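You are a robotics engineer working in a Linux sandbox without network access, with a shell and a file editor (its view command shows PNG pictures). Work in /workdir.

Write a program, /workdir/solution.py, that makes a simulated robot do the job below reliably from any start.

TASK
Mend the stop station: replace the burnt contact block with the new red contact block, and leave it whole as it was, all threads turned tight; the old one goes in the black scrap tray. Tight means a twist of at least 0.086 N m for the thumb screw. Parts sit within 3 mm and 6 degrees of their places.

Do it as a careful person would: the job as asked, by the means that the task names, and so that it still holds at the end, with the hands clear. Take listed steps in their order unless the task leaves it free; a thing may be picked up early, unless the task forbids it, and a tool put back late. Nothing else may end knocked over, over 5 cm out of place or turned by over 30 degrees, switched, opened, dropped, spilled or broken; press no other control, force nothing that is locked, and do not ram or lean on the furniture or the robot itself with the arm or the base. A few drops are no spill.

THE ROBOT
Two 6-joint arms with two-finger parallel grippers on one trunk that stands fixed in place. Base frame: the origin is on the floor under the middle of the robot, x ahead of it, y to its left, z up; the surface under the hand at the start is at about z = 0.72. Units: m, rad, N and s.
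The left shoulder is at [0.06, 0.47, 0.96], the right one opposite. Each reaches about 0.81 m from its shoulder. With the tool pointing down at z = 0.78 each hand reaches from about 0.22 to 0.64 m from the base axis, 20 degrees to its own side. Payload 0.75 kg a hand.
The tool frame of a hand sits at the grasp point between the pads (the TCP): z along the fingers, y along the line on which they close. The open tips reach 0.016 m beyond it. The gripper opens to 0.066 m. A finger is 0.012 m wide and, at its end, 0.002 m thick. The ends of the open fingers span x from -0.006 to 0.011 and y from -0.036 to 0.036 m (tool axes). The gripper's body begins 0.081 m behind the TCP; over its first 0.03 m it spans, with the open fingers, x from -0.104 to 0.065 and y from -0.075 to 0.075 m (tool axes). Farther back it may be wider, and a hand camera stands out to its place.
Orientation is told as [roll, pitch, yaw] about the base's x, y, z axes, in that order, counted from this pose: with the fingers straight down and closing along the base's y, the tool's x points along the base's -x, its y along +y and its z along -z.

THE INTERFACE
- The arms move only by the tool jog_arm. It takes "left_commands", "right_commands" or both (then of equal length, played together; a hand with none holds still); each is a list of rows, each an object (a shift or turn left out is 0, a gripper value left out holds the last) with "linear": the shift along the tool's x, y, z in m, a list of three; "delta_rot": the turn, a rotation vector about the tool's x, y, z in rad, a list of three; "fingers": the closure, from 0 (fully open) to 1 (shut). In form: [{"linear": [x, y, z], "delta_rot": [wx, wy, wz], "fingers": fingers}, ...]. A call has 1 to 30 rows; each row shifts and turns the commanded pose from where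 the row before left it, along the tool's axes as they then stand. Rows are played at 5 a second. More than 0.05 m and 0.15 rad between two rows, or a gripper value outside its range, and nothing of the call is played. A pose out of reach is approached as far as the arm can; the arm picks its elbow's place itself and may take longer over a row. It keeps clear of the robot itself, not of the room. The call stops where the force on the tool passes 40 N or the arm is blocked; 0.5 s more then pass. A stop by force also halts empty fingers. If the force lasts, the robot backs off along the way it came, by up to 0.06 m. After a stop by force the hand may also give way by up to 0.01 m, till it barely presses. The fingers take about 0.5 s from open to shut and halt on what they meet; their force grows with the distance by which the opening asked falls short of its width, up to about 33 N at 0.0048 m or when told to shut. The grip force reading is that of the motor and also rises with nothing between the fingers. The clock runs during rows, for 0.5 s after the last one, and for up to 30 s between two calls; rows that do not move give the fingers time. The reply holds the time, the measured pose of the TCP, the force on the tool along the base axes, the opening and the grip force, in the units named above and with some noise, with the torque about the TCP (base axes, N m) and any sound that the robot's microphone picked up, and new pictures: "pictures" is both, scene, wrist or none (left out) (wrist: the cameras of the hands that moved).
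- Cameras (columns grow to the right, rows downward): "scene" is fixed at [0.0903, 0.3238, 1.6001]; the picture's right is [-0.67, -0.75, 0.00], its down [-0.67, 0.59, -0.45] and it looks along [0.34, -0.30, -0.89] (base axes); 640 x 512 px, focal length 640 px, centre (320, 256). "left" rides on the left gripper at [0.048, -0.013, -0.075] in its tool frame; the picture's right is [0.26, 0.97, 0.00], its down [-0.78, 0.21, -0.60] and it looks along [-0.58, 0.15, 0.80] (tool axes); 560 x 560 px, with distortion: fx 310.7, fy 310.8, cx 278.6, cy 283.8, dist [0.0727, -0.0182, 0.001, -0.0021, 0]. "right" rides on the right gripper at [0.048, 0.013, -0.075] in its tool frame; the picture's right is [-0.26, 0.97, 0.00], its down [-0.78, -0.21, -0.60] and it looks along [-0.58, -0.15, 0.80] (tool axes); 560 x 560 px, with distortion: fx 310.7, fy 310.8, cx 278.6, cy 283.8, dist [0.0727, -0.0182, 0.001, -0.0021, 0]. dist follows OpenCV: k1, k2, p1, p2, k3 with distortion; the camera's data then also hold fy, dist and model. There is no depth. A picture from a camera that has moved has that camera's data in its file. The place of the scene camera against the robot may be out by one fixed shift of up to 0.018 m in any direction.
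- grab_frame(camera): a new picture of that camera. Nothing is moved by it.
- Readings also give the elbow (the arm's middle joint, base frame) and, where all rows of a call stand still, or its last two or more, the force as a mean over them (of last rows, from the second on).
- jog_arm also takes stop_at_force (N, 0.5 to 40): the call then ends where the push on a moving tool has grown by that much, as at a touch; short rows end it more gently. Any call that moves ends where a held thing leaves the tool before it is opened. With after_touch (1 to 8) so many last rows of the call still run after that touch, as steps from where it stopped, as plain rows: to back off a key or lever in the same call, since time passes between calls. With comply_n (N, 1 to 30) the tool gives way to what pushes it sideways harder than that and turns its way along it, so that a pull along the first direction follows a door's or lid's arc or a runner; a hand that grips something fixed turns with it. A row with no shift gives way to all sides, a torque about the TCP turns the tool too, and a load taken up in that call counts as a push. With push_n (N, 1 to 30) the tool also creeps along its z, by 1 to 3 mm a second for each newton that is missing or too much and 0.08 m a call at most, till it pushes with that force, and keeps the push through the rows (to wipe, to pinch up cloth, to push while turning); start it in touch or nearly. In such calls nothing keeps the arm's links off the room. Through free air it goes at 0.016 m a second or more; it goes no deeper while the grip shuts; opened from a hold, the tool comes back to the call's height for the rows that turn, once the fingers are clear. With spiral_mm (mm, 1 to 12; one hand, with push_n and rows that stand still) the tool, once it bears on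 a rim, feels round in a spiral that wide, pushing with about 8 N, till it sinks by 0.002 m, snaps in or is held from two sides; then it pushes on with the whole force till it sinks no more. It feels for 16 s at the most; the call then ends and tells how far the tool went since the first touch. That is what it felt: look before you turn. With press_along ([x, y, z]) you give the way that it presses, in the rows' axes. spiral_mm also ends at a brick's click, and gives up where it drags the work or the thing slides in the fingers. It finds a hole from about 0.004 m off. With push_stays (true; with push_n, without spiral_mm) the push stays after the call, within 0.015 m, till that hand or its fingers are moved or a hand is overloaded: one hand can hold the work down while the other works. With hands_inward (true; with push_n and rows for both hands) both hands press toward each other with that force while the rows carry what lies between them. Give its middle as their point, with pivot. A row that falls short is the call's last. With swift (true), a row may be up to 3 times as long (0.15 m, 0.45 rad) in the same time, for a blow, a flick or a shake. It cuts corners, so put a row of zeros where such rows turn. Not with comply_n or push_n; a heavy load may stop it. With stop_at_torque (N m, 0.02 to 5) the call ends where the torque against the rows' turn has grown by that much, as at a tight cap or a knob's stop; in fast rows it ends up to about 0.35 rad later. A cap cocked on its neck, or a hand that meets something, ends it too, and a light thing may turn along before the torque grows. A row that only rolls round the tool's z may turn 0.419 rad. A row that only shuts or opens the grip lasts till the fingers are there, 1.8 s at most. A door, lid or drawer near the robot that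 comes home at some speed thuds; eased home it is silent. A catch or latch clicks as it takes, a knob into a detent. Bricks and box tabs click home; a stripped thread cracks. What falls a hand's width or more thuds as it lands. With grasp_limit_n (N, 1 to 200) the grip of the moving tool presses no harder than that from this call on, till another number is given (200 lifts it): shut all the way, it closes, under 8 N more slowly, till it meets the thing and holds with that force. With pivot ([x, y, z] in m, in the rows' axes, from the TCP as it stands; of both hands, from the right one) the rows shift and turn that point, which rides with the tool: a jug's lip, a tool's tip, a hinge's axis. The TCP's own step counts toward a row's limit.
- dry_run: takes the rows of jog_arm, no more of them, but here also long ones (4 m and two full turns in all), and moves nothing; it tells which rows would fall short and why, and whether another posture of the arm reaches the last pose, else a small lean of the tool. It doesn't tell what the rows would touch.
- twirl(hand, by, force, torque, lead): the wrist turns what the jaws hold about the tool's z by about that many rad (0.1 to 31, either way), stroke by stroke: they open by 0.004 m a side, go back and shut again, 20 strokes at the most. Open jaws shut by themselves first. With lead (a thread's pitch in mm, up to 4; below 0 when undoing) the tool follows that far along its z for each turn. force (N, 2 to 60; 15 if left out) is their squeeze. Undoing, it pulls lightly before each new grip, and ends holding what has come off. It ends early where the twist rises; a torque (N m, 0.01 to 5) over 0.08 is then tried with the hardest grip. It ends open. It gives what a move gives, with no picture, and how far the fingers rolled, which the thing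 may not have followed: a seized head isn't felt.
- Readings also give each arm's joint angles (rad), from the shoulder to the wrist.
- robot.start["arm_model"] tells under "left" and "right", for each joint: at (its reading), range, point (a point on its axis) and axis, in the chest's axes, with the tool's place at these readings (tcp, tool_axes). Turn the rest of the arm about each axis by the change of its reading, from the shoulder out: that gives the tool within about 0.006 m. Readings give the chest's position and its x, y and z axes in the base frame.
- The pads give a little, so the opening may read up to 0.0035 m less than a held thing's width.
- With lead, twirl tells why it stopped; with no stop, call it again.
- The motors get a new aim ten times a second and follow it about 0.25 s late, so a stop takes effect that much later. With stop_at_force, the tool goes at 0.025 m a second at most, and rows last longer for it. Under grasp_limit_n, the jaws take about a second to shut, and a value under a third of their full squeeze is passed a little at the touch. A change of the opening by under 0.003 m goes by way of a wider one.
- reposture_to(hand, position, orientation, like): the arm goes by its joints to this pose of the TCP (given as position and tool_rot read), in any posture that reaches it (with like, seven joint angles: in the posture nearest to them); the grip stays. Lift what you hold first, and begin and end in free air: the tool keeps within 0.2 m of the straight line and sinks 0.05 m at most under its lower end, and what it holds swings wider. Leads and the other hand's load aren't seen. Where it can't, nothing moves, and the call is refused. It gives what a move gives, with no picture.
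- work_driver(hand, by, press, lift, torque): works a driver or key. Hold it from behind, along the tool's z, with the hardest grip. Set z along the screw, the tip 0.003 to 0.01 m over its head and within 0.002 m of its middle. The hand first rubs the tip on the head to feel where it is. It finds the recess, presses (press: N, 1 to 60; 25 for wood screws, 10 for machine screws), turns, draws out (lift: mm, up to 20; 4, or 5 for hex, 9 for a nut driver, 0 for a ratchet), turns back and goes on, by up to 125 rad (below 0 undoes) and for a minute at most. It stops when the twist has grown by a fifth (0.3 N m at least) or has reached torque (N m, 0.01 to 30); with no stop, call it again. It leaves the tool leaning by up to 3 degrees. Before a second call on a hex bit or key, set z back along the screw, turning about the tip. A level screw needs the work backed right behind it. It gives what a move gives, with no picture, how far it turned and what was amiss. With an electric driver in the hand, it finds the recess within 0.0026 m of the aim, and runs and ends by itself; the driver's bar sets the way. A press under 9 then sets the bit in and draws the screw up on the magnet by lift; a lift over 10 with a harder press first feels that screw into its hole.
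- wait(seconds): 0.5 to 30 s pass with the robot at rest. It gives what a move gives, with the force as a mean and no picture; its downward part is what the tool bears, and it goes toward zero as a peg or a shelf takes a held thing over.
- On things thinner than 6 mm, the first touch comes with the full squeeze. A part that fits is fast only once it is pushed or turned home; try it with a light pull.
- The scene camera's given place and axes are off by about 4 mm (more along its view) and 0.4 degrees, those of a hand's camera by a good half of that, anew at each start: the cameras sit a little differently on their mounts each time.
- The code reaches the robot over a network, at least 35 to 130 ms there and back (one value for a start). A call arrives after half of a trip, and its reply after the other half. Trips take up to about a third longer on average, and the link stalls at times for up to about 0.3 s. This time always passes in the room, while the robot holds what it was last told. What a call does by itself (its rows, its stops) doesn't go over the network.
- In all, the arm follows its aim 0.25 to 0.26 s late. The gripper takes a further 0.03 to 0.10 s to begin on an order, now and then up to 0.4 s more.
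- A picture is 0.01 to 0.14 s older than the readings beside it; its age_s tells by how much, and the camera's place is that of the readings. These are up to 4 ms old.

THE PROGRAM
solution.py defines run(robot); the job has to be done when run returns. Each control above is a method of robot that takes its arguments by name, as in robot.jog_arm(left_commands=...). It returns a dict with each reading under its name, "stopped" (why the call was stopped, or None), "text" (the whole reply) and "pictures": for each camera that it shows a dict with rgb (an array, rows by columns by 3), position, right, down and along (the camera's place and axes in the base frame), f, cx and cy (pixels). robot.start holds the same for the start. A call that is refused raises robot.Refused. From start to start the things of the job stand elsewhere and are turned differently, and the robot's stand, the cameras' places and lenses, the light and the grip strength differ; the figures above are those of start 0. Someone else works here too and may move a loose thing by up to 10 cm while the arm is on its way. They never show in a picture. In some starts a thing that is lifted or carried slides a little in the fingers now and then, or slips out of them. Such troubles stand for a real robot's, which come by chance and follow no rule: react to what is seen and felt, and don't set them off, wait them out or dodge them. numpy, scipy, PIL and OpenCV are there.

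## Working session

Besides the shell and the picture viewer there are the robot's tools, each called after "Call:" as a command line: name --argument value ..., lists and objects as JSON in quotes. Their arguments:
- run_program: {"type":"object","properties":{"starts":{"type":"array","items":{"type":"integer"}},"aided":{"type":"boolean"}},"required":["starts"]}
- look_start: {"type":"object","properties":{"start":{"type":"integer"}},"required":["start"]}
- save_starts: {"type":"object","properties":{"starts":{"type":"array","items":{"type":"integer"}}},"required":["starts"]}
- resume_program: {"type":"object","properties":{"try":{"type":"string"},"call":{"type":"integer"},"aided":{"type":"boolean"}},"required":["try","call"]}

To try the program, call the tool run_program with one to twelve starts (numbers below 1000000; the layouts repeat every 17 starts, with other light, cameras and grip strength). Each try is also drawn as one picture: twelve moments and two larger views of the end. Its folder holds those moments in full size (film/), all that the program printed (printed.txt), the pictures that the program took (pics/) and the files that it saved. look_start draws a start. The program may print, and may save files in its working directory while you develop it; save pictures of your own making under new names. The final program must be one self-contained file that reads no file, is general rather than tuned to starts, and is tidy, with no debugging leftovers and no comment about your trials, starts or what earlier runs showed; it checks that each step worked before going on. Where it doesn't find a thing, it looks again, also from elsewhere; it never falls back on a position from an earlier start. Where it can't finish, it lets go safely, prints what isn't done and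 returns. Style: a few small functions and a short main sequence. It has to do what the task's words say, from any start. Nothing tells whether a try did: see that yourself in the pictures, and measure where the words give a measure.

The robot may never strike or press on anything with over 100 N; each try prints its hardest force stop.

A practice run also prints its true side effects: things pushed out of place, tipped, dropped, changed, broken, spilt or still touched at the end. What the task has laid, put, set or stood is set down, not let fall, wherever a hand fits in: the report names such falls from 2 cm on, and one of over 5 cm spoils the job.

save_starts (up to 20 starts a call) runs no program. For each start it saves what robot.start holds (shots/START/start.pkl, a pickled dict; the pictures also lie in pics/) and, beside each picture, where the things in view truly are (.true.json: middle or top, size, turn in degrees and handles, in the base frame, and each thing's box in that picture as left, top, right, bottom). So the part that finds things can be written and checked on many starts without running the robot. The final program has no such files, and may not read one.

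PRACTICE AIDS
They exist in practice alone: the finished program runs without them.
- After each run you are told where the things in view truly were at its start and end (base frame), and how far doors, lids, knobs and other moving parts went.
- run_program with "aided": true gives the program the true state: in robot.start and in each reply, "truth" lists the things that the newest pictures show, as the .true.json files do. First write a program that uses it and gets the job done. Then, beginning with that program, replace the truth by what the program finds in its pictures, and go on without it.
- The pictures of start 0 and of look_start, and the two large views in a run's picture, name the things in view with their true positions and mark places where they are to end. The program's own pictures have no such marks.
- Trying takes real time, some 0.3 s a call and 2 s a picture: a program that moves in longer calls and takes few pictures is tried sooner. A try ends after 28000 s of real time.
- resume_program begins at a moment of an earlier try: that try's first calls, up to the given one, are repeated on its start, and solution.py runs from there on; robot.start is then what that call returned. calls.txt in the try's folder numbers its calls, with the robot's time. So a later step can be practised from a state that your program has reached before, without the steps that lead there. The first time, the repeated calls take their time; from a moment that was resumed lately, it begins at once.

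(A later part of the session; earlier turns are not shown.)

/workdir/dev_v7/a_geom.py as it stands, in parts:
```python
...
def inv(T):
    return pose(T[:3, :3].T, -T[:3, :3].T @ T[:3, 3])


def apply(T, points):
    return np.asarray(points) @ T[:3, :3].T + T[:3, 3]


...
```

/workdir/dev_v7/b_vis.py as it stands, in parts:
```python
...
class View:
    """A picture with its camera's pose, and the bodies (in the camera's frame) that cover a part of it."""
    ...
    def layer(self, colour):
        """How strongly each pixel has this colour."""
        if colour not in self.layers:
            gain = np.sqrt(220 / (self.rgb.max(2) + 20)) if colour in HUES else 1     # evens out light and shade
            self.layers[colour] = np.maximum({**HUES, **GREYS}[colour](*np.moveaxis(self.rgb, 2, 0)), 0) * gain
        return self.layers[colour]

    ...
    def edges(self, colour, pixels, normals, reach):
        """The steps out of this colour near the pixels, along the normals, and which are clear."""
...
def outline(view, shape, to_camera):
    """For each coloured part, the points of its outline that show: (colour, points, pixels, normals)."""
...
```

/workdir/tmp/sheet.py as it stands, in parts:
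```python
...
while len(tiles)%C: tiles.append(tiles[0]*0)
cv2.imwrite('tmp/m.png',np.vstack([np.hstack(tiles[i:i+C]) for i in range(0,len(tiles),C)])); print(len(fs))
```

Call:
run_program --starts '[1066,353,344,1057]' --aided true

```text
start 1066: the program ran to its end; ended at 947 s after 524 calls; force stops 0; side effects: none; picture: runs/061_start1066/film.png
truly, at the start (base frame, m): stop station base middle [0.394, 0.137, 0.741], turned -107.0 degrees; stop station lid middle [0.391, 0.129, 0.764], turned -107.0 degrees; red contact block middle [0.36, -0.038, 0.735], turned 74.0 degrees; red button head middle [0.406, 0.177, 0.789], turned -107.0 degrees; green button head middle [0.391, 0.129, 0.784], turned -107.0 degrees; blue button head middle [0.376, 0.081, 0.784], turned -107.0 degrees; thumb screw middle [0.395, 0.227, 0.762], turned -107.0 degrees; thumb screw middle [0.444, 0.212, 0.762], turned -107.0 degrees; thumb screw middle [0.338, 0.046, 0.762], turned -107.0 degrees; thumb screw middle [0.388, 0.03, 0.762], turned -107.0 degrees; black scrap tray top [0.461, -0.104, 0.724], turned -112.0 degrees; screw stand middle [0.42, 0.295, 0.744], turned -90.0 degrees; black scrap tray middle [0.461, -0.104, 0.732], turned -112.0 degrees; circuit board middle [0.58, 0.23, 0.729], turned -86.0 degrees; test button middle [0.592, 0.06, 0.772], slid to -0.0 (shut 0.0, open 0.004); flash button middle [0.592, 0.01, 0.772], slid to -0.0 (shut 0.0, open 0.004)
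truly, at the end (base frame, m): stop station base middle [0.384, 0.141, 0.741], turned -109.0 degrees; stop station lid middle [0.395, 0.417, 0.742], turned -154.0 degrees; red contact block middle [0.36, -0.038, 0.735], turned 74.0 degrees; red contact block middle [0.392, 0.164, 0.739], turned -109.0 degrees; green contact block middle [0.381, 0.13, 0.739], turned -109.0 degrees; blue contact block middle [0.365, 0.085, 0.739], turned -109.0 degrees; green button head middle [0.395, 0.417, 0.762], turned -154.0 degrees; blue button head middle [0.35, 0.396, 0.762], turned -154.0 degrees; thumb screw middle [0.298, 0.4, 0.75], turned -162.0 degrees; thumb screw middle [0.32, 0.353, 0.75], turned -157.0 degrees; burnt contact block middle [0.294, -0.029, 0.735], turned -32.0 degrees; black scrap tray top [0.461, -0.104, 0.724], turned -112.0 degrees; screw stand middle [0.42, 0.295, 0.744], turned -90.0 degrees; small white cup middle [0.58, 0.45, 0.759], turned -90.0 degrees; battery pack middle [0.62, 0.35, 0.731], turned -80.0 degrees
truly, parts that move: test button slides from 0 (shut) to 4 (open) mm: -0 at the start, -0 to -0 on the way, -0 at the end; flash button slides from 0 (shut) to 4 (open) mm: -0 at the start, -0 to -0 on the way, -0 at the end; tester lid clamp turns from 0 (shut) to 90 (open) degrees: 90 at the start, 90 to 90 on the way, 90 at the end; tester lid turns from 0 (shut) to 100 (open) degrees: -0 at the start, -0 to -0 on the way, -0 at the end
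Trouble: the burnt block is not where it was
Trouble: the burnt block is not where it was
Trouble: the burnt block is not where it was
Trouble: the burnt block is not where it was
Trouble: the burnt block is not where it was
Trouble: the burnt block does not show from near
Not done: put the burnt block in the tray; fit the new block; put the plate back; put the lid back; tighten a screw; tighten a screw; tighten a screw; tighten a screw; slide the station back

start 353: the program ran to its end; ended at 1864 s after 995 calls; force stops 0; side effects: none; picture: runs/061_start353/film.png
truly, at the start (base frame, m): stop station base middle [0.387, 0.124, 0.741], turned -93.0 degrees; stop station lid middle [0.386, 0.115, 0.764], turned -93.0 degrees; red contact block middle [0.47, 0.155, 0.735], turned 115.0 degrees; red button head middle [0.389, 0.165, 0.789], turned -93.0 degrees; green button head middle [0.386, 0.115, 0.784], turned -93.0 degrees; blue button head middle [0.383, 0.065, 0.784], turned -93.0 degrees; thumb screw middle [0.366, 0.211, 0.762], turned -93.0 degrees; thumb screw middle [0.418, 0.208, 0.762], turned -93.0 degrees; thumb screw middle [0.355, 0.022, 0.762], turned -93.0 degrees; thumb screw middle [0.407, 0.019, 0.762], turned -93.0 degrees; black scrap tray top [0.512, -0.026, 0.724], turned -50.0 degrees; screw stand middle [0.47, 0.345, 0.744], turned -90.0 degrees; black scrap tray middle [0.512, -0.026, 0.732], turned -50.0 degrees; circuit board middle [0.63, 0.28, 0.729], turned -86.0 degrees; test button middle [0.642, 0.11, 0.772], slid to -0.0 (shut 0.0, open 0.004); flash button middle [0.642, 0.06, 0.772], slid to -0.0 (shut 0.0, open 0.004)
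truly, at the end (base frame, m): stop station base middle [0.387, 0.125, 0.741], turned -89.0 degrees; stop station lid middle [0.387, 0.116, 0.764], turned -89.0 degrees; red button head middle [0.386, 0.166, 0.789], turned -89.0 degrees; green button head middle [0.387, 0.116, 0.784], turned -89.0 degrees; blue button head middle [0.388, 0.066, 0.784], turned -89.0 degrees; thumb screw middle [0.36, 0.211, 0.762], turned -140.0 degrees; thumb screw middle [0.412, 0.212, 0.762], turned -125.0 degrees; thumb screw middle [0.362, 0.021, 0.762], turned -123.0 degrees; thumb screw middle [0.414, 0.022, 0.762], turned -122.0 degrees; burnt contact block middle [0.513, -0.027, 0.739], turned 135.0 degrees; black scrap tray top [0.513, -0.024, 0.724], turned -50.0 degrees; screw stand middle [0.47, 0.345, 0.744], turned -90.0 degrees
truly, parts that move: test button slides from 0 (shut) to 4 (open) mm: -0 at the start, -0 to -0 on the way, -0 at the end; flash button slides from 0 (shut) to 4 (open) mm: -0 at the start, -0 to -0 on the way, -0 at the end; tester lid clamp turns from 0 (shut) to 90 (open) degrees: 90 at the start, 90 to 90 on the way, 90 at the end; tester lid turns from 0 (shut) to 100 (open) degrees: -0 at the start, -0 to -0 on the way, -0 at the end; sprung pin bed slides from 0 (shut) to 1 (open) mm: -0 at the start, -0 to -0 on the way, -0 at the end
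Trouble: the left hand was stopped in row 6 (left hand): the held thing left the tool; the commanded pose is now the measured one
Trouble: the lid is not where it was
Done.

start 344: the program ran to its end; ended at 1902 s after 963 calls; force stops 0; side effects: none; picture: runs/061_start344/film.png
truly, at the start (base frame, m): stop station base middle [0.351, -0.022, 0.741], turned -138.0 degrees; stop station lid middle [0.344, -0.028, 0.764], turned -138.0 degrees; red contact block middle [0.406, 0.117, 0.735], turned 100.0 degrees; red button head middle [0.381, 0.006, 0.789], turned -138.0 degrees; green button head middle [0.344, -0.028, 0.784], turned -138.0 degrees; blue button head middle [0.307, -0.062, 0.784], turned -138.0 degrees; thumb screw middle [0.397, 0.055, 0.762], turned -138.0 degrees; thumb screw middle [0.432, 0.017, 0.762], turned -138.0 degrees; thumb screw middle [0.256, -0.073, 0.762], turned -138.0 degrees; thumb screw middle [0.291, -0.111, 0.762], turned -138.0 degrees; black scrap tray top [0.343, -0.195, 0.724], turned -81.0 degrees; screw stand middle [0.37, 0.195, 0.744], turned -90.0 degrees; black scrap tray middle [0.343, -0.195, 0.732], turned -81.0 degrees; circuit board middle [0.53, 0.13, 0.729], turned -86.0 degrees; test button middle [0.542, -0.04, 0.772], slid to -0.0 (shut 0.0, open 0.004); battery pack middle [0.57, 0.25, 0.731], turned -80.0 degrees
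truly, at the end (base frame, m): stop station base middle [0.352, -0.02, 0.741], turned -137.0 degrees; stop station lid middle [0.345, -0.026, 0.764], turned -137.0 degrees; red button head middle [0.382, 0.008, 0.789], turned -137.0 degrees; green button head middle [0.345, -0.026, 0.784], turned -137.0 degrees; blue button head middle [0.308, -0.06, 0.784], turned -137.0 degrees; thumb screw middle [0.397, 0.058, 0.762], turned 175.0 degrees; thumb screw middle [0.432, 0.02, 0.762], turned -180.0 degrees; thumb screw middle [0.258, -0.071, 0.762], turned -176.0 degrees; thumb screw middle [0.293, -0.109, 0.762], turned 175.0 degrees; burnt contact block middle [0.343, -0.197, 0.739], turned 132.0 degrees; black scrap tray top [0.343, -0.195, 0.724], turned -81.0 degrees; screw stand middle [0.37, 0.195, 0.744], turned -90.0 degrees; black scrap tray middle [0.343, -0.195, 0.732], turned -81.0 degrees; green cup nest middle [0.705, -0.615, 0.857], turned -90.0 degrees; tester lid clamp middle [0.621, -0.218, 0.817], turned to 90.0 degrees (shut 0.0, open 90.0); battery pack middle [0.57, 0.25, 0.731], turned -80.0 degrees
truly, parts that move: test button slides from 0 (shut) to 4 (open) mm: -0 at the start, -0 to -0 on the way, -0 at the end; flash button slides from 0 (shut) to 4 (open) mm: -0 at the start, -0 to -0 on the way, -0 at the end; tester lid clamp turns from 0 (shut) to 90 (open) degrees: 90 at the start, 90 to 90 on the way, 90 at the end
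Done.

start 1057: the program ran to its end; ended at 1878 s after 1020 calls; force stops 0; side effects: none; picture: runs/061_start1057/film.png
truly, at the start (base frame, m): stop station base middle [0.457, 0.13, 0.741], turned -63.0 degrees; stop station lid middle [0.461, 0.122, 0.764], turned -63.0 degrees; red contact block middle [0.332, 0.207, 0.735], turned -136.0 degrees; red button head middle [0.439, 0.167, 0.789], turned -63.0 degrees; green button head middle [0.461, 0.122, 0.784], turned -63.0 degrees; blue button head middle [0.484, 0.078, 0.784], turned -63.0 degrees; thumb screw middle [0.395, 0.195, 0.762], turned -63.0 degrees; thumb screw middle [0.441, 0.219, 0.762], turned -63.0 degrees; thumb screw middle [0.481, 0.026, 0.762], turned -63.0 degrees; thumb screw middle [0.527, 0.049, 0.762], turned -63.0 degrees; black scrap tray top [0.498, -0.066, 0.724], turned -101.0 degrees; screw stand middle [0.47, 0.295, 0.744], turned -90.0 degrees; black scrap tray middle [0.498, -0.066, 0.732], turned -101.0 degrees; circuit board middle [0.63, 0.23, 0.729], turned -86.0 degrees; test button middle [0.642, 0.06, 0.772], slid to -0.0 (shut 0.0, open 0.004); flash button middle [0.642, 0.01, 0.772], slid to -0.0 (shut 0.0, open 0.004)
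truly, at the end (base frame, m): stop station base middle [0.459, 0.131, 0.741], turned -63.0 degrees; stop station lid middle [0.463, 0.123, 0.764], turned -63.0 degrees; red button head middle [0.44, 0.167, 0.789], turned -63.0 degrees; green button head middle [0.463, 0.123, 0.784], turned -63.0 degrees; blue button head middle [0.485, 0.078, 0.784], turned -63.0 degrees; thumb screw middle [0.396, 0.196, 0.762], turned -102.0 degrees; thumb screw middle [0.443, 0.219, 0.762], turned -107.0 degrees; thumb screw middle [0.483, 0.026, 0.762], turned -101.0 degrees; thumb screw middle [0.529, 0.05, 0.762], turned -97.0 degrees; burnt contact block middle [0.497, -0.068, 0.739], turned 132.0 degrees; black scrap tray top [0.499, -0.066, 0.724], turned -101.0 degrees; screw stand middle [0.47, 0.295, 0.744], turned -90.0 degrees; small white cup middle [0.63, 0.45, 0.759], turned -90.0 degrees
truly, parts that move: test button slides from 0 (shut) to 4 (open) mm: -0 at the start, -0 to -0 on the way, -0 at the end; flash button slides from 0 (shut) to 4 (open) mm: -0 at the start, -0 to -0 on the way, -0 at the end; tester lid clamp turns from 0 (shut) to 90 (open) degrees: 90 at the start, 90 to 90 on the way, 90 at the end; tester lid turns from 0 (shut) to 100 (open) degrees: -0 at the start, -0 to -0 on the way, -0 at the end; sprung pin bed slides from 0 (shut) to 1 (open) mm: -0 at the start, -0 to -0 on the way, -0 at the end
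Trouble: the plate jams on its way in
Done.
```

```bash
cd /workdir; awk '/STEP 11/,0' runs/061_start1066/log.txt | grep -v "    move" | cut -c1-190 | head -90
```

```text
 663.2 STEP 11 pull_burnt [] real 692 cpu 11
 663.2   leaning_in [ 1.07  0.9   1.24 -0.1   0.5   1.05]
 677.8   look 68 r base 0.88 [ 0.5 -1.   0.6 -0.1  0.3 -0.1] at [0.388 0.13  0.721] -109 true [0.385, 0.139, 0.741] -109.0 tilt 0
 683.6   look 69 r base 0.95 [ 0.5  0.2 -0.  -0.  -0.2 -0. ] at [0.388 0.131 0.721] -109 true [0.385, 0.139, 0.741] -109.0 tilt 0
 686.2   look 70 r base 0.94 [-0.4 -0.1 -0.3  0.1  0.1  0. ] at [0.388 0.131 0.721] -109 true [0.385, 0.139, 0.741] -109.0 tilt 0
 692.4   press right 8 [ 0.   1.5 -0.6  0.3 -0.2  0.1] [-4.0, -7.7, 10.4] z 50.4
 699.1   look 71 l base 1.00 [ 0.7  0.4 -0.6 -0.  -0.1 -0. ] at [0.388 0.132 0.72 ] -109 true [0.385, 0.14, 0.741] -109.0 tilt 0
 701.2   look 72 l base 0.96 [-0.1  0.1  0.1 -0.   0.1  0.1] at [0.388 0.132 0.72 ] -109 true [0.385, 0.14, 0.741] -109.0 tilt 0
 708.7   look 73 l base 0.98 [ 0.   0.3 -0.2  0.1  0.1 -0. ] at [0.388 0.132 0.72 ] -109 true [0.385, 0.14, 0.741] -109.0 tilt 0
 709.8   grasp left burnt block gap 12.6 off [ 0.1 -0.2  0.4 -0.  -0.1  0. ] lean 0
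 712.4     ! left pop 
 716.5   held 74 l burnt block 0.88 kept gap 12.6 true [0.404, 0.195, 0.811] -109.0 tilt 0
 716.5 STEP 12 scrap_burnt [] real 740 cpu 12
 716.5   cheapest burnt block [ 0.3   -0.028] 148 cost 0.840 of 277
 738.0   press left 4 [ 0.1 -0.5 -0.2 -0.2 -0.  -0.1] [-0.3, 0.6, 8.2] z 0.1
 743.1   look 75 l burnt block 0.82 [-0.1  0.6 -0.4  0.1 -0.1 -0.2] at [ 0.3   -0.029  0.72 ] -32 true [0.294, -0.029, 0.735] -32.0 tilt 0
 763.9   look 76 r burnt block 0.72 [ 0.7  1.4 -1.  -0.  -0.  -0.8] at [ 0.301 -0.027  0.719] -33 true [0.294, -0.029, 0.735] -32.0 tilt 0
 766.2   look 77 r burnt block 0.70 [-0.2 -0.  -0.6 -0.  -0.   0.3] at [ 0.3   -0.027  0.718] -32 true [0.294, -0.029, 0.735] -32.0 tilt 0
 773.7 TROUBLE the burnt block is not where it was | gaps (0.0228, 0.0229)
 773.7   look 78 r burnt block 0.53 [0. 0. 0. 0. 0. 0.] at [ 0.3   -0.027  0.718] -32 true [0.294, -0.029, 0.735] -32.0 tilt 0
 781.9   spot 79 burnt block 0  true [0.294, -0.029, 0.735] -32.0 tilt 0
 784.8   spot 80 burnt block 0  true [0.294, -0.029, 0.735] -32.0 tilt 0
 789.6   spot 81 burnt block 0  true [0.294, -0.029, 0.735] -32.0 tilt 0
 794.2   spot scene burnt block 0.9500000000000002 (array([ 0.296, -0.019,  0.719]), -32) true [0.294, -0.029, 0.735] -32.0 tilt 0
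 799.0   spot 82 burnt block 0.7307692307692307 (array([ 0.299, -0.029,  0.72 ]), -32) true [0.294, -0.029, 0.735] -32.0 tilt 0
 805.6   look 83 r burnt block 0.69 [ 1.3  1.9 -1.  -0.  -0.  -1.5] at [ 0.3   -0.027  0.719] -33 true [0.294, -0.029, 0.735] -32.0 tilt 0
 808.7   look 84 r burnt block 0.65 [ 0.2  0.  -0.5 -0.  -0.   0.5] at [ 0.3   -0.027  0.718] -33 true [0.294, -0.029, 0.735] -32.0 tilt 0
 816.8 TROUBLE the burnt block is not where it was | gaps (0.0228, 0.0232)
 816.8   look 85 r burnt block 0.54 [0. 0. 0. 0. 0. 0.] at [ 0.3   -0.027  0.718] -33 true [0.294, -0.029, 0.735] -32.0 tilt 0
 825.0   spot 86 burnt block 0  true [0.294, -0.029, 0.735] -32.0 tilt 0
 828.0   spot 87 burnt block 0  true [0.294, -0.029, 0.735] -32.0 tilt 0
 832.7   spot 88 burnt block 0  true [0.294, -0.029, 0.735] -32.0 tilt 0
 837.4   spot scene burnt block 0.9000000000000001 (array([ 0.296, -0.019,  0.719]), -32) true [0.294, -0.029, 0.735] -32.0 tilt 0
 842.2   spot 89 burnt block 0.6923076923076924 (array([ 0.301, -0.027,  0.72 ]), -33) true [0.294, -0.029, 0.735] -32.0 tilt 0
 848.7   look 90 r burnt block 0.68 [-0.7 -0.6 -1.  -0.  -0.  -0.2] at [ 0.3   -0.027  0.719] -33 true [0.294, -0.029, 0.735] -32.0 tilt 0
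 853.6   look 91 r burnt block 0.66 [ 0.1 -0.1 -0.6 -0.  -0.   0.5] at [ 0.3   -0.027  0.718] -32 true [0.294, -0.029, 0.735] -32.0 tilt 0
 859.4 TROUBLE the burnt block is not where it was | gaps (0.0228, 0.0229)
 859.4   look 92 r burnt block 0.55 [0. 0. 0. 0. 0. 0.] at [ 0.3   -0.027  0.718] -32 true [0.294, -0.029, 0.735] -32.0 tilt 0
 867.7   spot 93 burnt block 0.6923076923076924 (array([ 0.301, -0.027,  0.72 ]), -32) true [0.294, -0.029, 0.735] -32.0 tilt 0
 872.7   look 94 r burnt block 0.60 [-0.3 -0.8 -1.  -0.  -0.  -0.6] at [ 0.3   -0.028  0.719] -33 true [0.294, -0.029, 0.735] -32.0 tilt 0
 874.9   look 95 r burnt block 0.70 [-0.   0.2 -0.5 -0.  -0.   0.7] at [ 0.3   -0.027  0.718] -32 true [0.294, -0.029, 0.735] -32.0 tilt 0
 880.1 TROUBLE the burnt block is not where it was | gaps (0.0228, 0.0231)
 880.1   look 96 r burnt block 0.54 [0. 0. 0. 0. 0. 0.] at [ 0.3   -0.027  0.718] -32 true [0.294, -0.029, 0.735] -32.0 tilt 0
 888.4   spot 97 burnt block 0.6923076923076924 (array([ 0.301, -0.026,  0.72 ]), -32) true [0.294, -0.029, 0.735] -32.0 tilt 0
 894.1   look 98 r burnt block 0.67 [-0.6 -0.9 -1.1 -0.  -0.  -0.7] at [ 0.3   -0.027  0.719] -33 true [0.294, -0.029, 0.735] -32.0 tilt 0
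 896.3   look 99 r burnt block 0.63 [ 0.4  0.  -0.5 -0.  -0.   0.5] at [ 0.301 -0.027  0.718] -32 true [0.294, -0.029, 0.735] -32.0 tilt 0
 904.0 TROUBLE the burnt block is not where it was | gaps (0.0228, 0.0228)
 904.0   look 100 r burnt block 0.53 [0. 0. 0. 0. 0. 0.] at [ 0.301 -0.027  0.718] -32 true [0.294, -0.029, 0.735] -32.0 tilt 0
 912.4   spot 101 burnt block 0  true [0.294, -0.029, 0.735] -32.0 tilt 0
 915.3   spot 102 burnt block 0  true [0.294, -0.029, 0.735] -32.0 tilt 0
 920.1   spot 103 burnt block 0  true [0.294, -0.029, 0.735] -32.0 tilt 0
 924.9   spot scene burnt block 0.9500000000000002 (array([ 0.296, -0.019,  0.72 ]), -32) true [0.294, -0.029, 0.735] -32.0 tilt 0
 929.6   spot 104 burnt block 0  true [0.294, -0.029, 0.735] -32.0 tilt 0
 932.6   spot 105 burnt block 0  true [0.294, -0.029, 0.735] -32.0 tilt 0
 937.3   spot 106 burnt block 0  true [0.294, -0.029, 0.735] -32.0 tilt 0
 937.3 TROUBLE the burnt block does not show from near | gaps (0.0228, 0.0329)
 937.3 STEP 13 leave [] real 907 cpu 18
 946.8 END real 912 cpu 18
```

```bash
cd /workdir; for r in 353 344 1057; do echo == $r; awk '/INJECT/,/STEP 14/' runs/061_start$r/log.txt | cut -c1-150; done; echo; grep -n -B14 -A12 "jams" runs/061_start1057/log.txt | cut -c1-150; grep -n -B12 -A25 "held thing left" runs/061_start353/log.txt | cut -c1-190 | head -60
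```

```text
== 353
 889.9 INJECT offset (3.2, 0)
 896.8     move [ 0.5 -1.1  1.5 -0.2 -0.2  0. ] [-4.0, 3.8, 3.0]
 898.7     move [-0.1 -0.7 -0.9 -0.1 -0.   0. ] [-2.8, 2.3, 2.8]
 899.5     move [-0.2 -0.7  0.5 -0.1 -0.   0. ] [-2.9, 1.7, 3.6]
 900.8     move [-0.8 -0.   0.   0.1  0.1  0.1] [-2.1, 2.2, 5.6]
 902.2     move [ 0.5 -0.6  0.7 -0.   0.1  0.2] [-8.5, 7.7, 7.5]
 904.1     move [-0.4 -2.3 -0.4 -0.4 -0.3 -0.3] [-2.1, -0.5, 3.5]
 905.9     move [-0.3 -1.8  0.3  0.1  0.2 -0.1] [-4.0, 2.1, 3.2]
 908.4     ! left snap 
 908.4   press left 10 [ 0.6 -0.2 -1.5 -0.1 -0.4  0. ] [-3.6, 1.1, 14.7] z 4.1
 911.3 STEP 14 fit_plate [] real 869 cpu 15
== 344
1040.3 INJECT offset (3.2, 0)
1047.4     move [ 0.3 -1.1  0.1 -0.4 -0.3  0.2] [3.8, -3.4, 2.3]
1048.6     move [-0.7  0.4  1.2  0.2  0.3 -0.2] [-8.3, 11.0, 2.6]
1051.0     move [-0.9  1.6 -1.1  0.2  0.  -0.2] [5.5, -5.9, 7.4]
1052.6     move [-0.2  0.4  0.5 -0.1 -0.1  0.2] [1.3, -1.0, 3.9]
1053.8     move [-0.3  0.3  1.6  0.   0.   0.3] [-5.0, 6.2, 5.1]
1055.4     move [ 0.8 -0.7  1.9  0.1 -0.1 -0.1] [-3.3, 4.5, 8.8]
1057.6     move [ 1.  -1.   3.2 -0.1 -0.4 -0.1] [0.0, -2.1, 17.3]
1059.0     move [ 1.  -1.1  3.2 -0.3 -0.1 -0.2] [-2.2, 1.6, 17.4]
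1060.6     ! left snap 
1060.6     move [-1.2 -2.6 -1.4 -0.3 -0.2 -0.1] [-0.9, 2.0, 13.3]
1063.2   press left 10 [-0.   0.  -0.   0.1 -0.1 -0. ] [-2.4, 1.8, 12.8] z 4.2
1067.7 STEP 14 fit_plate [] real 1020 cpu 16
== 1057
1021.7 INJECT offset (3.2, 0)
1029.6     move [ 0.9  0.4  1.3  0.  -0.2 -0.1] [1.9, -0.4, 3.6]
1030.8     move [-0.7  0.2  0.1  0.2  0.2 -0.2] [-2.9, 3.7, 3.1]
1032.3     move [-0.2 -0.8 -0.2 -0.1 -0.1 -0. ] [-0.4, 0.9, 3.4]
1033.5     move [ 0.7 -1.   0.9 -0.2 -0.3 -0. ] [-0.1, 0.3, 4.8]
1034.6     move [ 0.5 -1.   1.4 -0.2 -0.3 -0.2] [-3.9, 0.4, 6.3]
1035.8     move [ 1.  -2.   1.5 -0.4 -0.2  0.1] [-4.9, 1.4, 8.0]
1038.2     ! left snap 
1038.2     move [ 0.1 -2.  -0.6 -0.1 -0.3 -0. ] [2.3, -4.1, 4.9]
1040.9   press left 10 [ 0.2  0.  -0.2  0.  -0.1  0. ] [0.7, -2.9, 14.8] z 3.6
1044.2 STEP 14 fit_plate [] real 988 cpu 15

216-1091.8     move [-0.  -0.5  0.5 -0.1  0.   0.1] [0.9, -1.6, 3.9]
217-1092.8     move [-0.1  0.1  0.9  0.1  0.1  0.1] [-0.4, 0.7, 5.6]
218-1094.1     move [ 0.6 -0.1  1.9 -0.1 -0.2 -0.6] [-0.9, 0.5, 9.0]
219-1095.3     move [ 1.3 -1.2  3.4 -0.2 -0.4  0.3] [-1.9, 1.4, 13.3]
220-1097.1     move [ 1.4 -1.3  3.3 -0.3 -0.3  0.2] [0.7, -0.4, 15.5]
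221-1098.5     move [ 1.6 -1.3  3.1 -0.5 -0.3  0.2] [-5.3, 4.3, 17.9]
222-1100.0     move [ 1.6 -1.4  2.9 -0.3 -0.3  0.2] [-2.5, 2.9, 19.6]
223-1104.8     move [-0.5  0.5 -2.3  0.4  0.1 -0.2] [1.9, -1.2, 2.2]
224-1106.2     move [-1.3  1.  -2.4  0.2  0.3  0. ] [0.0, 0.9, -0.2]
225-1107.4     move [-0.3  0.2 -2.5 -0.   0.1 -0. ] [7.0, -7.2, -1.9]
226-1108.7     move [-0.1  0.4 -2.5  0.   0.1  0. ] [9.6, -8.6, -4.9]
227-1109.9     move [-1.1  1.  -2.5  0.3  0.3 -0.1] [7.8, -8.4, -5.5]
228-1111.1     move [-1.9  2.3 -2.1  0.4  0.7 -0.3] [4.3, -4.0, -6.4]
229-1112.4     move [-0.5  0.6 -0.5  0.2  0.1  0.2] [10.5, -8.7, -6.9]
230:1112.4 TROUBLE the plate jams on its way in | gaps (0.055, 0.0227)
231-1120.0   held 105 l plate 1.00 kept gap 55.0 true [0.42, 0.147, 0.813] -80.0 tilt 1
232-1120.0   look 105 l base 1.00 [0. 0. 0. 0. 0. 0.] at [0.415 0.147 0.72 ] -80 true [0.418, 0.159, 0.741] -80.0 tilt 0
233-1122.5   held 106 l plate 1.00 kept gap 55.0 true [0.421, 0.147, 0.774] -80.0 tilt 1
234-1122.5   look 106 l base 1.00 [0. 0. 0. 0. 0. 0.] at [0.415 0.147 0.72 ] -80 true [0.418, 0.159, 0.741] -80.0 tilt 0
235-1130.0     move [-0.2  0.6 -2.6  0.   0.1 -0.1] [-6.6, 6.0, 2.0]
236-1133.5     move [ 3.  -2.9  2.6 -0.3 -0.4 -0.1] [6.5, -6.2, -3.3]
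237-1135.1     move [ 0.9 -0.4  0.3  0.  -0.   0.2] [8.5, -9.1, -2.7]
238-1138.5     move [-1.4  1.8 -0.5  0.3  0.2  0.2] [1.6, -1.4, 2.9]
239-1140.2     move [-0.8  2.4  0.4  0.3  0.5  0.1] [-12.1, 11.6, 7.6]
240-1141.4     move [-0.4  2.1  1.8  0.4  0.3  0.1] [-10.5, 10.3, 12.7]
241-1143.2     move [ 1.3  0.1 -3.3  0.1 -0.3  0. ] [-2.8, 3.3, 6.8]
242-1146.2     move [ 1.5  0.  -1.7 -0.2 -0.1 -0. ] [4.9, -2.8, -0.8]
209- 964.5     move [-0.2  0.2 -2.1  0.2  0.  -0.1] [-8.3, 9.0, 1.8]
210- 966.8     move [ 0.2 -0.4 -0.1  0.1  0.   0. ] [6.1, -6.6, -2.5]
211- 970.2     move [-0.3  0.6 -0.8 -0.2 -0.2 -0. ] [1.0, -1.8, 2.8]
212- 971.3     move [-0.1  0.5 -0.5  0.  -0.  -0. ] [-6.8, 8.4, 2.1]
213- 972.3     move [-0.   0.3  0.6  0.2  0.  -0. ] [-9.0, 9.3, 3.6]
214- 974.8   press left 4 [ 0.6 -0.7 -0.1 -0.1 -0.  -0.2] [-7.5, 7.4, 7.0] z 0.4
215- 978.7   look 95 l plate 1.00 [-0.9  0.3  0.  -0.  -0.2  0.3] at [0.38  0.121 0.72 ] -96 true [0.376, 0.125, 0.761] -96.0 tilt 0
216- 978.7 STEP 15 fit_lid [] real 927 cpu 15
217- 989.2   look 96 l lid 0.93 [-0.2 -0.1 -0.   0.   0.   0. ] at [0.432 0.452 0.699] -141 true [0.425, 0.457, 0.742] -141.0 tilt 0 screw -2
218- 991.4   look 97 l lid 0.94 [ 0.3  0.2 -0.1 -0.  -0.1 -0. ] at [0.432 0.452 0.699] -141 true [0.425, 0.457, 0.742] -141.0 tilt 0 screw -2
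219- 996.0   look 98 l lid 0.91 [-0.   0.2 -0.1  0.   0.1  0. ] at [0.432 0.453 0.699] -141 true [0.425, 0.457, 0.742] -141.0 tilt 0 screw -2
220- 997.1   grasp left lid gap 29.4 off [ 0.3 -0.   0.1 -0.   0.1 -0. ] lean 0
221:1001.0     ! left  stopped in row 6 (left hand): the held thing left the tool; the commanded pose is now the measured one
222:1001.0 TROUBLE the left hand was stopped in row 6 (left hand): the held thing left the tool; the commanded pose is now the measured one | gaps (0.0, 0.0226)
223-1013.3   spot 99 lid 0.9820844473959874 (array([0.429, 0.451, 0.699]), -142) true [0.421, 0.457, 0.742] -141.0 tilt 0 screw 0
224-1013.3   spot 99 lid 0.9820844473959874 (array([0.429, 0.451, 0.699]), -142) true [0.421, 0.457, 0.742] -141.0 tilt 0 screw 0
225-1020.6   look 100 l lid 0.93 [-0.5  1.2  0.4  0.5 -0.   0.1] at [0.428 0.452 0.699] -141 true [0.421, 0.457, 0.742] -141.0 tilt 0 screw -3
226-1023.4   look 101 l lid 0.95 [-0.   0.1 -0.2 -0.   0.   0. ] at [0.428 0.452 0.699] -141 true [0.421, 0.457, 0.742] -141.0 tilt 0 screw -3
227-1028.2   look 102 l lid 0.91 [ 0.2  0.2 -0.1  0.1  0.   0. ] at [0.429 0.453 0.699] -141 true [0.421, 0.457, 0.742] -141.0 tilt 0 screw -3
228-1029.3   grasp left lid gap 29.6 off [ 0.7  0.2  0.   0.  -0.4  0.4] lean 0
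229-1033.9   held 103 l lid 0.89 [-0.1  0.4 -0.1 -0.2  0.1  0. ] gap 29.6 true [0.417, 0.458, 0.814] -141.0 tilt 1 screw -2
230-1044.9   held 104 l lid 0.82 kept gap 29.6 true [0.464, 0.116, 0.817] -96.0 tilt 0 screw -2
231-1044.9   look 104 l base 1.00 [-1.7 -0.9 -1.5 -0.2  0.2 -0. ] at [0.379 0.12  0.719] -96 true [0.377, 0.134, 0.741] -96.0 tilt 0
232-1058.1     move [ 0.2 -0.  -0.3 -0.2 -0.1  0.2] [-3.1, 5.1, -3.5]
233-1059.4     move [ 0.2  0.1  1.6 -0.2 -0.1  0.1] [-6.5, 7.5, -2.9]
234-1060.8     move [ 1.1 -1.   2.5 -0.4 -0.2  0. ] [-5.7, 6.6, -0.2]
235-1063.1     move [ 1.3 -1.  -0.5 -0.3 -0.1  0. ] [1.9, -2.3, 0.7]
236-1064.5     move [ 0.8 -0.2  0.9  0.2 -0.4  0.1] [-0.3, -0.9, -3.0]
237-1066.6     move [ 0.2  0.1 -0.7 -0.1 -0.3  0.1] [2.1, -2.8, 0.8]
238-1068.0     move [ 0.4 -0.  -1.2 -0.1  0.1 -0.1] [-8.5, 8.7, -0.2]
239-1069.1     move [ 0.4 -0.5  0.1 -0.3  0.  -0.1] [4.0, -4.6, -1.8]
240-1071.3     move [ 0.  -0.  -0.6  0.1 -0.2 -0.1] [-5.1, 6.3, 0.6]
241-1072.4     move [ 0.2 -0.2  0.6  0.1 -0.1 -0.1] [-7.5, 8.3, 4.0]
242-1075.0   press left 5 [ 0.2 -0.1 -0.1 -0.1  0.   0.1] [-9.0, 8.0, 5.4] z -0.0
243-1079.0   look 105 l lid 0.90 [-0.1  0.3 -0.   0.3 -0.3 -0.2] at [0.379 0.12  0.72 ] -96 true [0.375, 0.124, 0.764] -96.0 tilt 0 screw -2
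244-1079.0 STEP 16 tighten [(-95, -26)] real 1038 cpu 17
245-1084.8   look 106 l lid 1.00 [ 0.8 -0.1 -0.1 -0.1  0.1  0.1] at [0.38 0.12 0.72] -96 true [0.375, 0.124, 0.764] -96.0 tilt 0 screw -8
246-1084.8   screw_rise 4.75 view 106
247-1094.9   look 107 l lid 1.00 [-1.   0.6  0.4 -0.2  0.1 -0.1] at [0.379 0.121 0.72 ] -96 true [0.375, 0.124, 0.764] -96.0 tilt 0 screw -8
```

```bash
cd /workdir; ls tmp | head -80; cat > tmp/lib.py <<'E'
import sys,pickle,types,numpy as np,cv2
def load(src=None):
    m=types.ModuleType('sol'); sys.modules['sol']=m
    d=src or 'dev'
    exec(''.join(open(f'/workdir/{d}/{n}.py').read() for n in 'a_geom b_vis c_arm d_find e_hand f_job'.split()),m.__dict__); return m
def view(S,v):
    pic=dict(v['pic']); pic['rgb']=cv2.imdecode(np.frombuffer(pic['rgb'],np.uint8),1); w=S.View(pic); w.camera=v['camera']; w.covers=list(v['covers']); return w
def draw(S,w,shape,place,z=2):
    im=cv2.resize(w.rgb.astype(np.uint8),None,fx=z,fy=z,interpolation=cv2.INTER_CUBIC); tc=S.inv(w.camera); P=[]
    for c,pts,px,n in S.outline(w,shape,tc@place):
        t,clear=w.edges(c,px,n,2); miss=((px-t)*n).sum(1); slack=0.8+0.15e-3*w.focal[0]/S.apply(tc@place,pts)[:,2]
        for p,cl,ok in zip(px,clear,abs(miss)<slack):
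            cv2.circle(im,tuple(((p+.5)*z).astype(int).tolist()),1,(0,255,0) if cl and ok else (255,0,255) if cl else (0,255,255),-1); P.append(p)
    return im,np.array(P)
E
export OMP_NUM_THREADS=1; python3 - <<'E'
import sys; sys.path.insert(0,'tmp')
from lib import *
S=load(); L=pickle.load(open('runs/061_start1066/log.pkl','rb'))
rows=[]
for k in (75,76,77,78,79):
    f=[f for f in L['fits'] if f[0]==k][-1]; w=view(S,L['views'][k]); im,P=draw(S,w,f[1],f[3],3)
    c=P.mean(0)*3; h=int(max(np.ptp(P,axis=0))*3*.75)+20
    lay=cv2.resize(np.clip(w.layer('rust')*2,0,255).astype(np.uint8),None,fx=3,fy=3)
    cut=lambda a: cv2.resize(cv2.getRectSubPix(a,(2*h,2*h),tuple(map(float,c))),(380,380),interpolation=cv2.INTER_AREA)
    rows.append(np.vstack([cut(im),np.dstack([cut(lay)]*3)])); print(k,f[4])
cv2.imwrite('tmp/m.png',np.hstack(rows)[...,::-1])
E
```

```text
a.png
an.py
brief.sh
call.sh
clean053.py
drift.py
e.py
e1.py
e2.py
e3.py
e4.py
e5.py
e6.py
ed.py
f1.py
f2.py
fr.py
g1.py
ins.sh
k1.py
m.png
m1.png
m1.py
m2.png
m2.py
m3.py
m4.py
opt.py
ov.py
ov0.png
ov1.png
ov2.png
p1.py
p2.pkl
p2.py
p3.py
p4.py
p5.py
probe.py
q1.py
q10.py
q11.py
q12.py
q13.py
q14.py
q15.py
q2.py
q3.py
q4.py
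q5.py
q6.py
q7.py
q8.py
q9.py
reach.py
reach2.py
s1.py
s2.py
sheet.py
t.py
t1.py
t2.py
tight.sh
x_tt.py
75 0.8196721311475411
76 0.7213114754098361
77 0.7042253521126758
78 0.5270270270270269
79 0.2692307692307692
```

View /workdir/tmp/m.png

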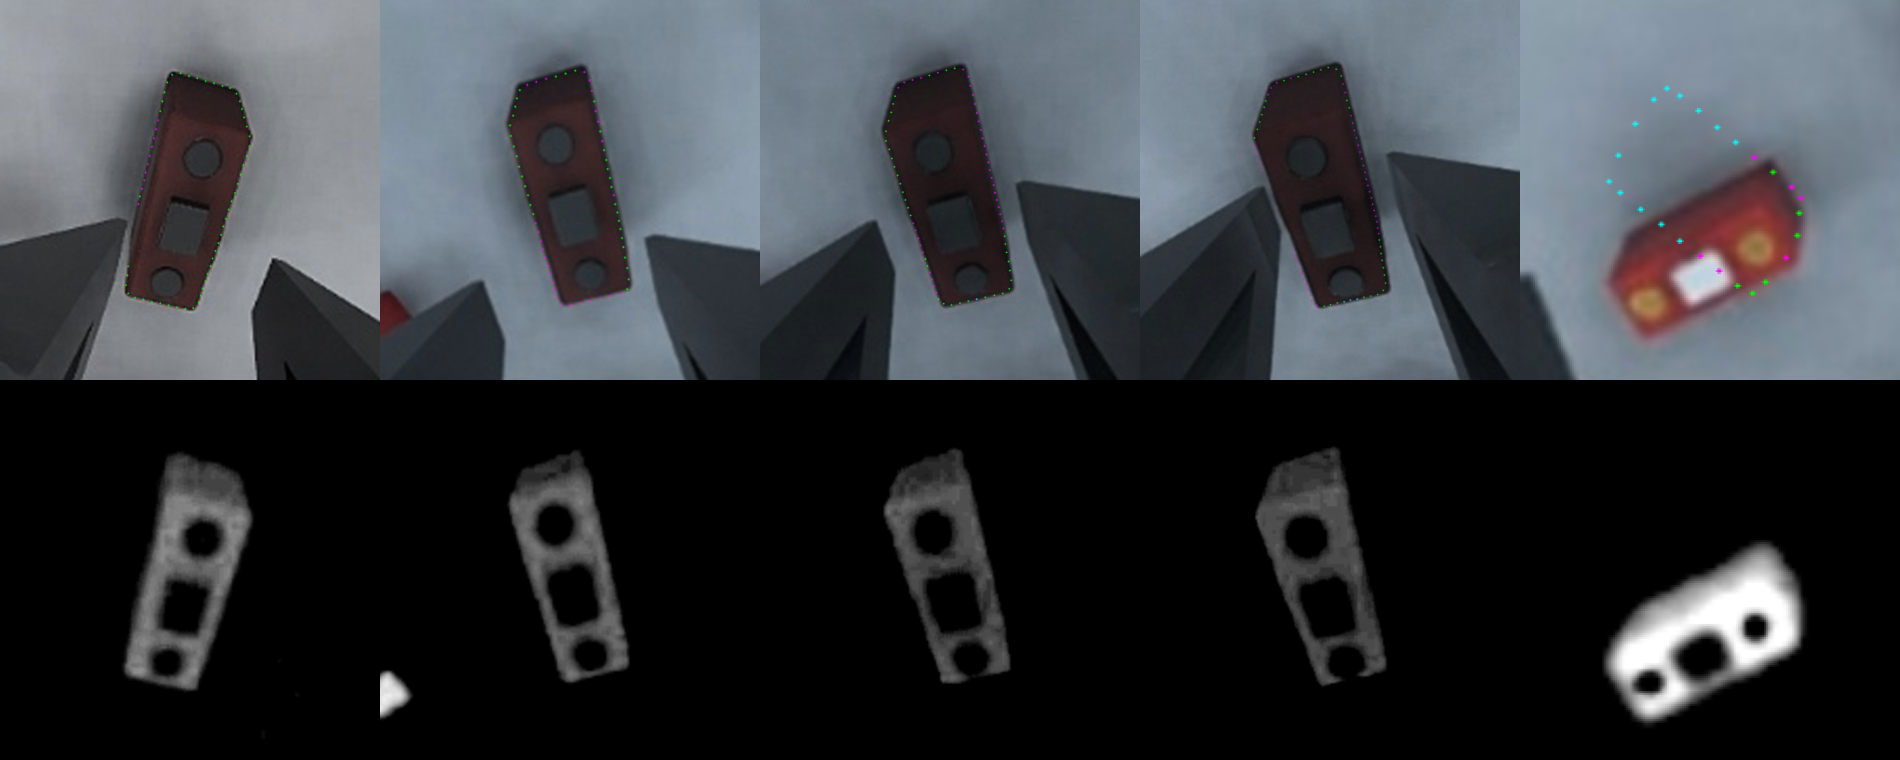

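```bash
cd /workdir; export OMP_NUM_THREADS=1; ls runs/*/log.pkl | wc -l; df -h . | tail -1; for r in $(ls runs/*/log.pkl); do d=$(dirname $r); echo -n "$(basename $d):$(ls $d/pics 2>/dev/null | grep -c png) "; done; echo; ls runs/061_start1066/pics | head -12
python3 - <<'E'
import sys,glob; sys.path.insert(0,'tmp')
from lib import *
import collections
def kind(shape):
    c=shape[0][0]; n=len(shape)
    return {'yellow':'lid','rust':'burnt','red':'new','dark':'tray'}.get(c) or ('plate' if n==6 else 'base+plate' if n==14 else 'base')
D=collections.defaultdict(list)
import re
for f in sorted(glob.glob('runs/0[456]*/log.txt')):
    if f[5:8]<'044': continue
    mn={}
    for l in open(f):
        m=re.match(r'\s*\S+\s+(look|held) (\d+) ([lr]) (.*?) (-?\d\.\d\d) ',l)
        if m and float(m[5])>0:
            k=(m[1],m[4],m[3]); mn[k]=min(mn.get(k,(9,)),(float(m[5]),f.split('/')[1],int(m[2])))
    for k,v in mn.items(): D[k].append(v)
for k in sorted(D):
    v=sorted(D[k]); print(k,len(v),'median of min %.2f'%v[len(v)//2][0],[(a,b.replace('start',''),c) for a,b,c in v[:6]])
E
```

```text
107
/dev/vda        252G  4.1G   78G   6% /
003_start0:0 004_start8:0 006_start0:0 007_start0:0 008_start0:0 009_start0:0 010_start0:0 011_start0:0 012_start0:0 013_start0:0 014_start0:0 015_start0:0 016_start0:0 017_start0:0 018_start0:0 019_start0:0 020_start0:0 021_start0:0 022_start0:0 023_start0:0 024_start1:0 024_start10:0 024_start11:0 024_start3:0 024_start5:0 024_start6:0 025_start0:0 025_start5:0 026_start0:0 026_start11:0 026_start3:0 026_start9:0 027_start110:0 027_start129:0 027_start18:0 027_start36:0 027_start55:0 027_start74:0 030_start129:0 030_start148:0 030_start166:0 030_start184:0 030_start202:0 030_start220:0 030_start36:0 030_start55:0 030_start92:0 034_start36:0 035_start36:0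 036_start36:0 037_start242:0 037_start243:0 037_start245:0 037_start248:0 037_start250:0 037_start254:0 038_start257:0 038_start260:0 038_start262:0 038_start264:0 038_start268:0 038_start270:0 039_start268:0 040_start268:0 042_start268:0 045_start268:0 046_start340:0 046_start341:0 046_start343:0 046_start344:0 046_start346:0 046_start348:0 046_start350:0 046_start351:0 046_start352:0 046_start353:0 046_start354:0 046_start356:0 047_start358:0 047_start359:0 047_start360:0 047_start362:0 047_start363:0 047_start364:0 047_start365:0 047_start366:0 047_start367:0 047_start370:0 047_start371:0 047_start372:0 048_start362:0 052_start1004:0 052_start1006:0 052_start1007:0 052_start1010:0 057_start1015:0 057_start1019:0 057_start1021:0 057_start1023:0 057_start1024:0 057_start1032:0 057_start1038:0 057_start1040:0 061_start1057:177 061_start1066:117 061_start344:175 061_start353:183 
000_left.json
000_left.png
000_right.json
000_right.png
000_scene.json
000_scene.png
004_scene.json
004_scene.png
008_left.json
008_left.png
010_left.json
010_left.png
('held', 'burnt block', 'l') 41 median of min 0.81 [(0.69, '047_358', 74), (0.69, '047_362', 74), (0.69, '052_1007', 84), (0.69, '057_1019', 74), (0.69, '057_1021', 74), (0.71, '046_353', 74)]
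('held', 'burnt block', 'r') 28 median of min 0.94 [(0.88, '047_366', 80), (0.89, '061_353', 80), (0.91, '047_359', 80), (0.91, '047_365', 90), (0.91, '047_370', 80), (0.91, '052_1004', 80)]
('held', 'lid', 'l') 41 median of min 0.81 [(0.74, '057_1032', 100), (0.76, '046_354', 60), (0.76, '047_362', 60), (0.76, '057_1023', 70), (0.77, '046_341', 60), (0.77, '047_359', 104)]
('held', 'new block', 'l') 39 median of min 0.90 [(0.82, '057_1038', 88), (0.83, '046_341', 88), (0.84, '047_362', 85), (0.84, '057_1019', 93), (0.84, '057_1021', 88), (0.85, '046_352', 86)]
('held', 'new block', 'r') 8 median of min 1.00 [(0.94, '047_367', 95), (0.95, '046_350', 94), (0.98, '046_348', 89), (0.98, '046_351', 85), (1.0, '046_356', 85), (1.0, '047_359', 85)]
('held', 'plate', 'l') 41 median of min 0.97 [(0.82, '047_364', 87), (0.88, '046_341', 92), (0.89, '052_1010', 87), (0.9, '047_358', 102), (0.91, '052_1004', 92), (0.92, '047_362', 89)]
('look', 'base', 'l') 42 median of min 0.94 [(0.88, '057_1032', 87), (0.91, '047_364', 82), (0.91, '057_1015', 88), (0.92, '046_354', 67), (0.92, '047_362', 71), (0.92, '047_366', 73)]
('look', 'base', 'r') 41 median of min 0.87 [(0.76, '047_359', 70), (0.77, '057_1019', 70), (0.77, '057_1038', 70), (0.79, '046_354', 70), (0.79, '046_356', 70), (0.81, '046_350', 79)]
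('look', 'burnt block', 'l') 31 median of min 0.84 [(0.74, '057_1021', 75), (0.74, '061_353', 75), (0.75, '046_341', 75), (0.75, '047_360', 85), (0.75, '052_1007', 85), (0.75, '057_1019', 75)]
('look', 'burnt block', 'r') 29 median of min 0.70 [(0.53, '061_1066', 78), (0.57, '046_350', 87), (0.57, '057_1038', 78), (0.59, '057_1032', 78), (0.6, '052_1004', 78), (0.61, '057_1021', 78)]
('look', 'lid', 'l') 46 median of min 0.83 [(0.16, '050_1008', 47), (0.3, '057_1024', 20), (0.36, '046_350', 166), (0.64, '047_362', 50), (0.69, '047_370', 48), (0.74, '047_372', 44)]
('look', 'lid', 'r') 20 median of min 0.84 [(0.77, '046_351', 137), (0.81, '046_354', 33), (0.81, '052_1004', 129), (0.82, '057_1038', 130), (0.83, '047_358', 135), (0.83, '047_366', 134)]
('look', 'new block', 'l') 39 median of min 0.86 [(0.72, '052_1010', 79), (0.73, '057_1021', 84), (0.76, '046_354', 79), (0.78, '046_350', 98), (0.79, '047_364', 79), (0.79, '052_1006', 94)]
('look', 'new block', 'r') 8 median of min 0.86 [(0.76, '046_350', 93), (0.84, '046_356', 84), (0.84, '057_1019', 82), (0.85, '046_348', 90), (0.86, '047_365', 96), (0.86, '047_367', 94)]
('look', 'plate', 'l') 41 median of min 0.95 [(0.21, '047_358', 97), (0.87, '057_1019', 100), (0.89, '047_364', 86), (0.89, '052_1004', 91), (0.89, '052_1006', 101), (0.9, '057_1021', 91)]
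('look', 'tray', 'l') 12 median of min 0.92 [(0.71, '047_372', 76), (0.84, '047_362', 75), (0.9, '046_340', 75), (0.9, '046_343', 84), (0.91, '046_346', 88), (0.91, '047_363', 85)]
('look', 'tray', 'r') 28 median of min 0.94 [(0.77, '047_366', 80), (0.79, '061_353', 80), (0.88, '047_370', 80), (0.9, '061_344', 90), (0.91, '046_351', 80), (0.91, '047_365', 90)]
```

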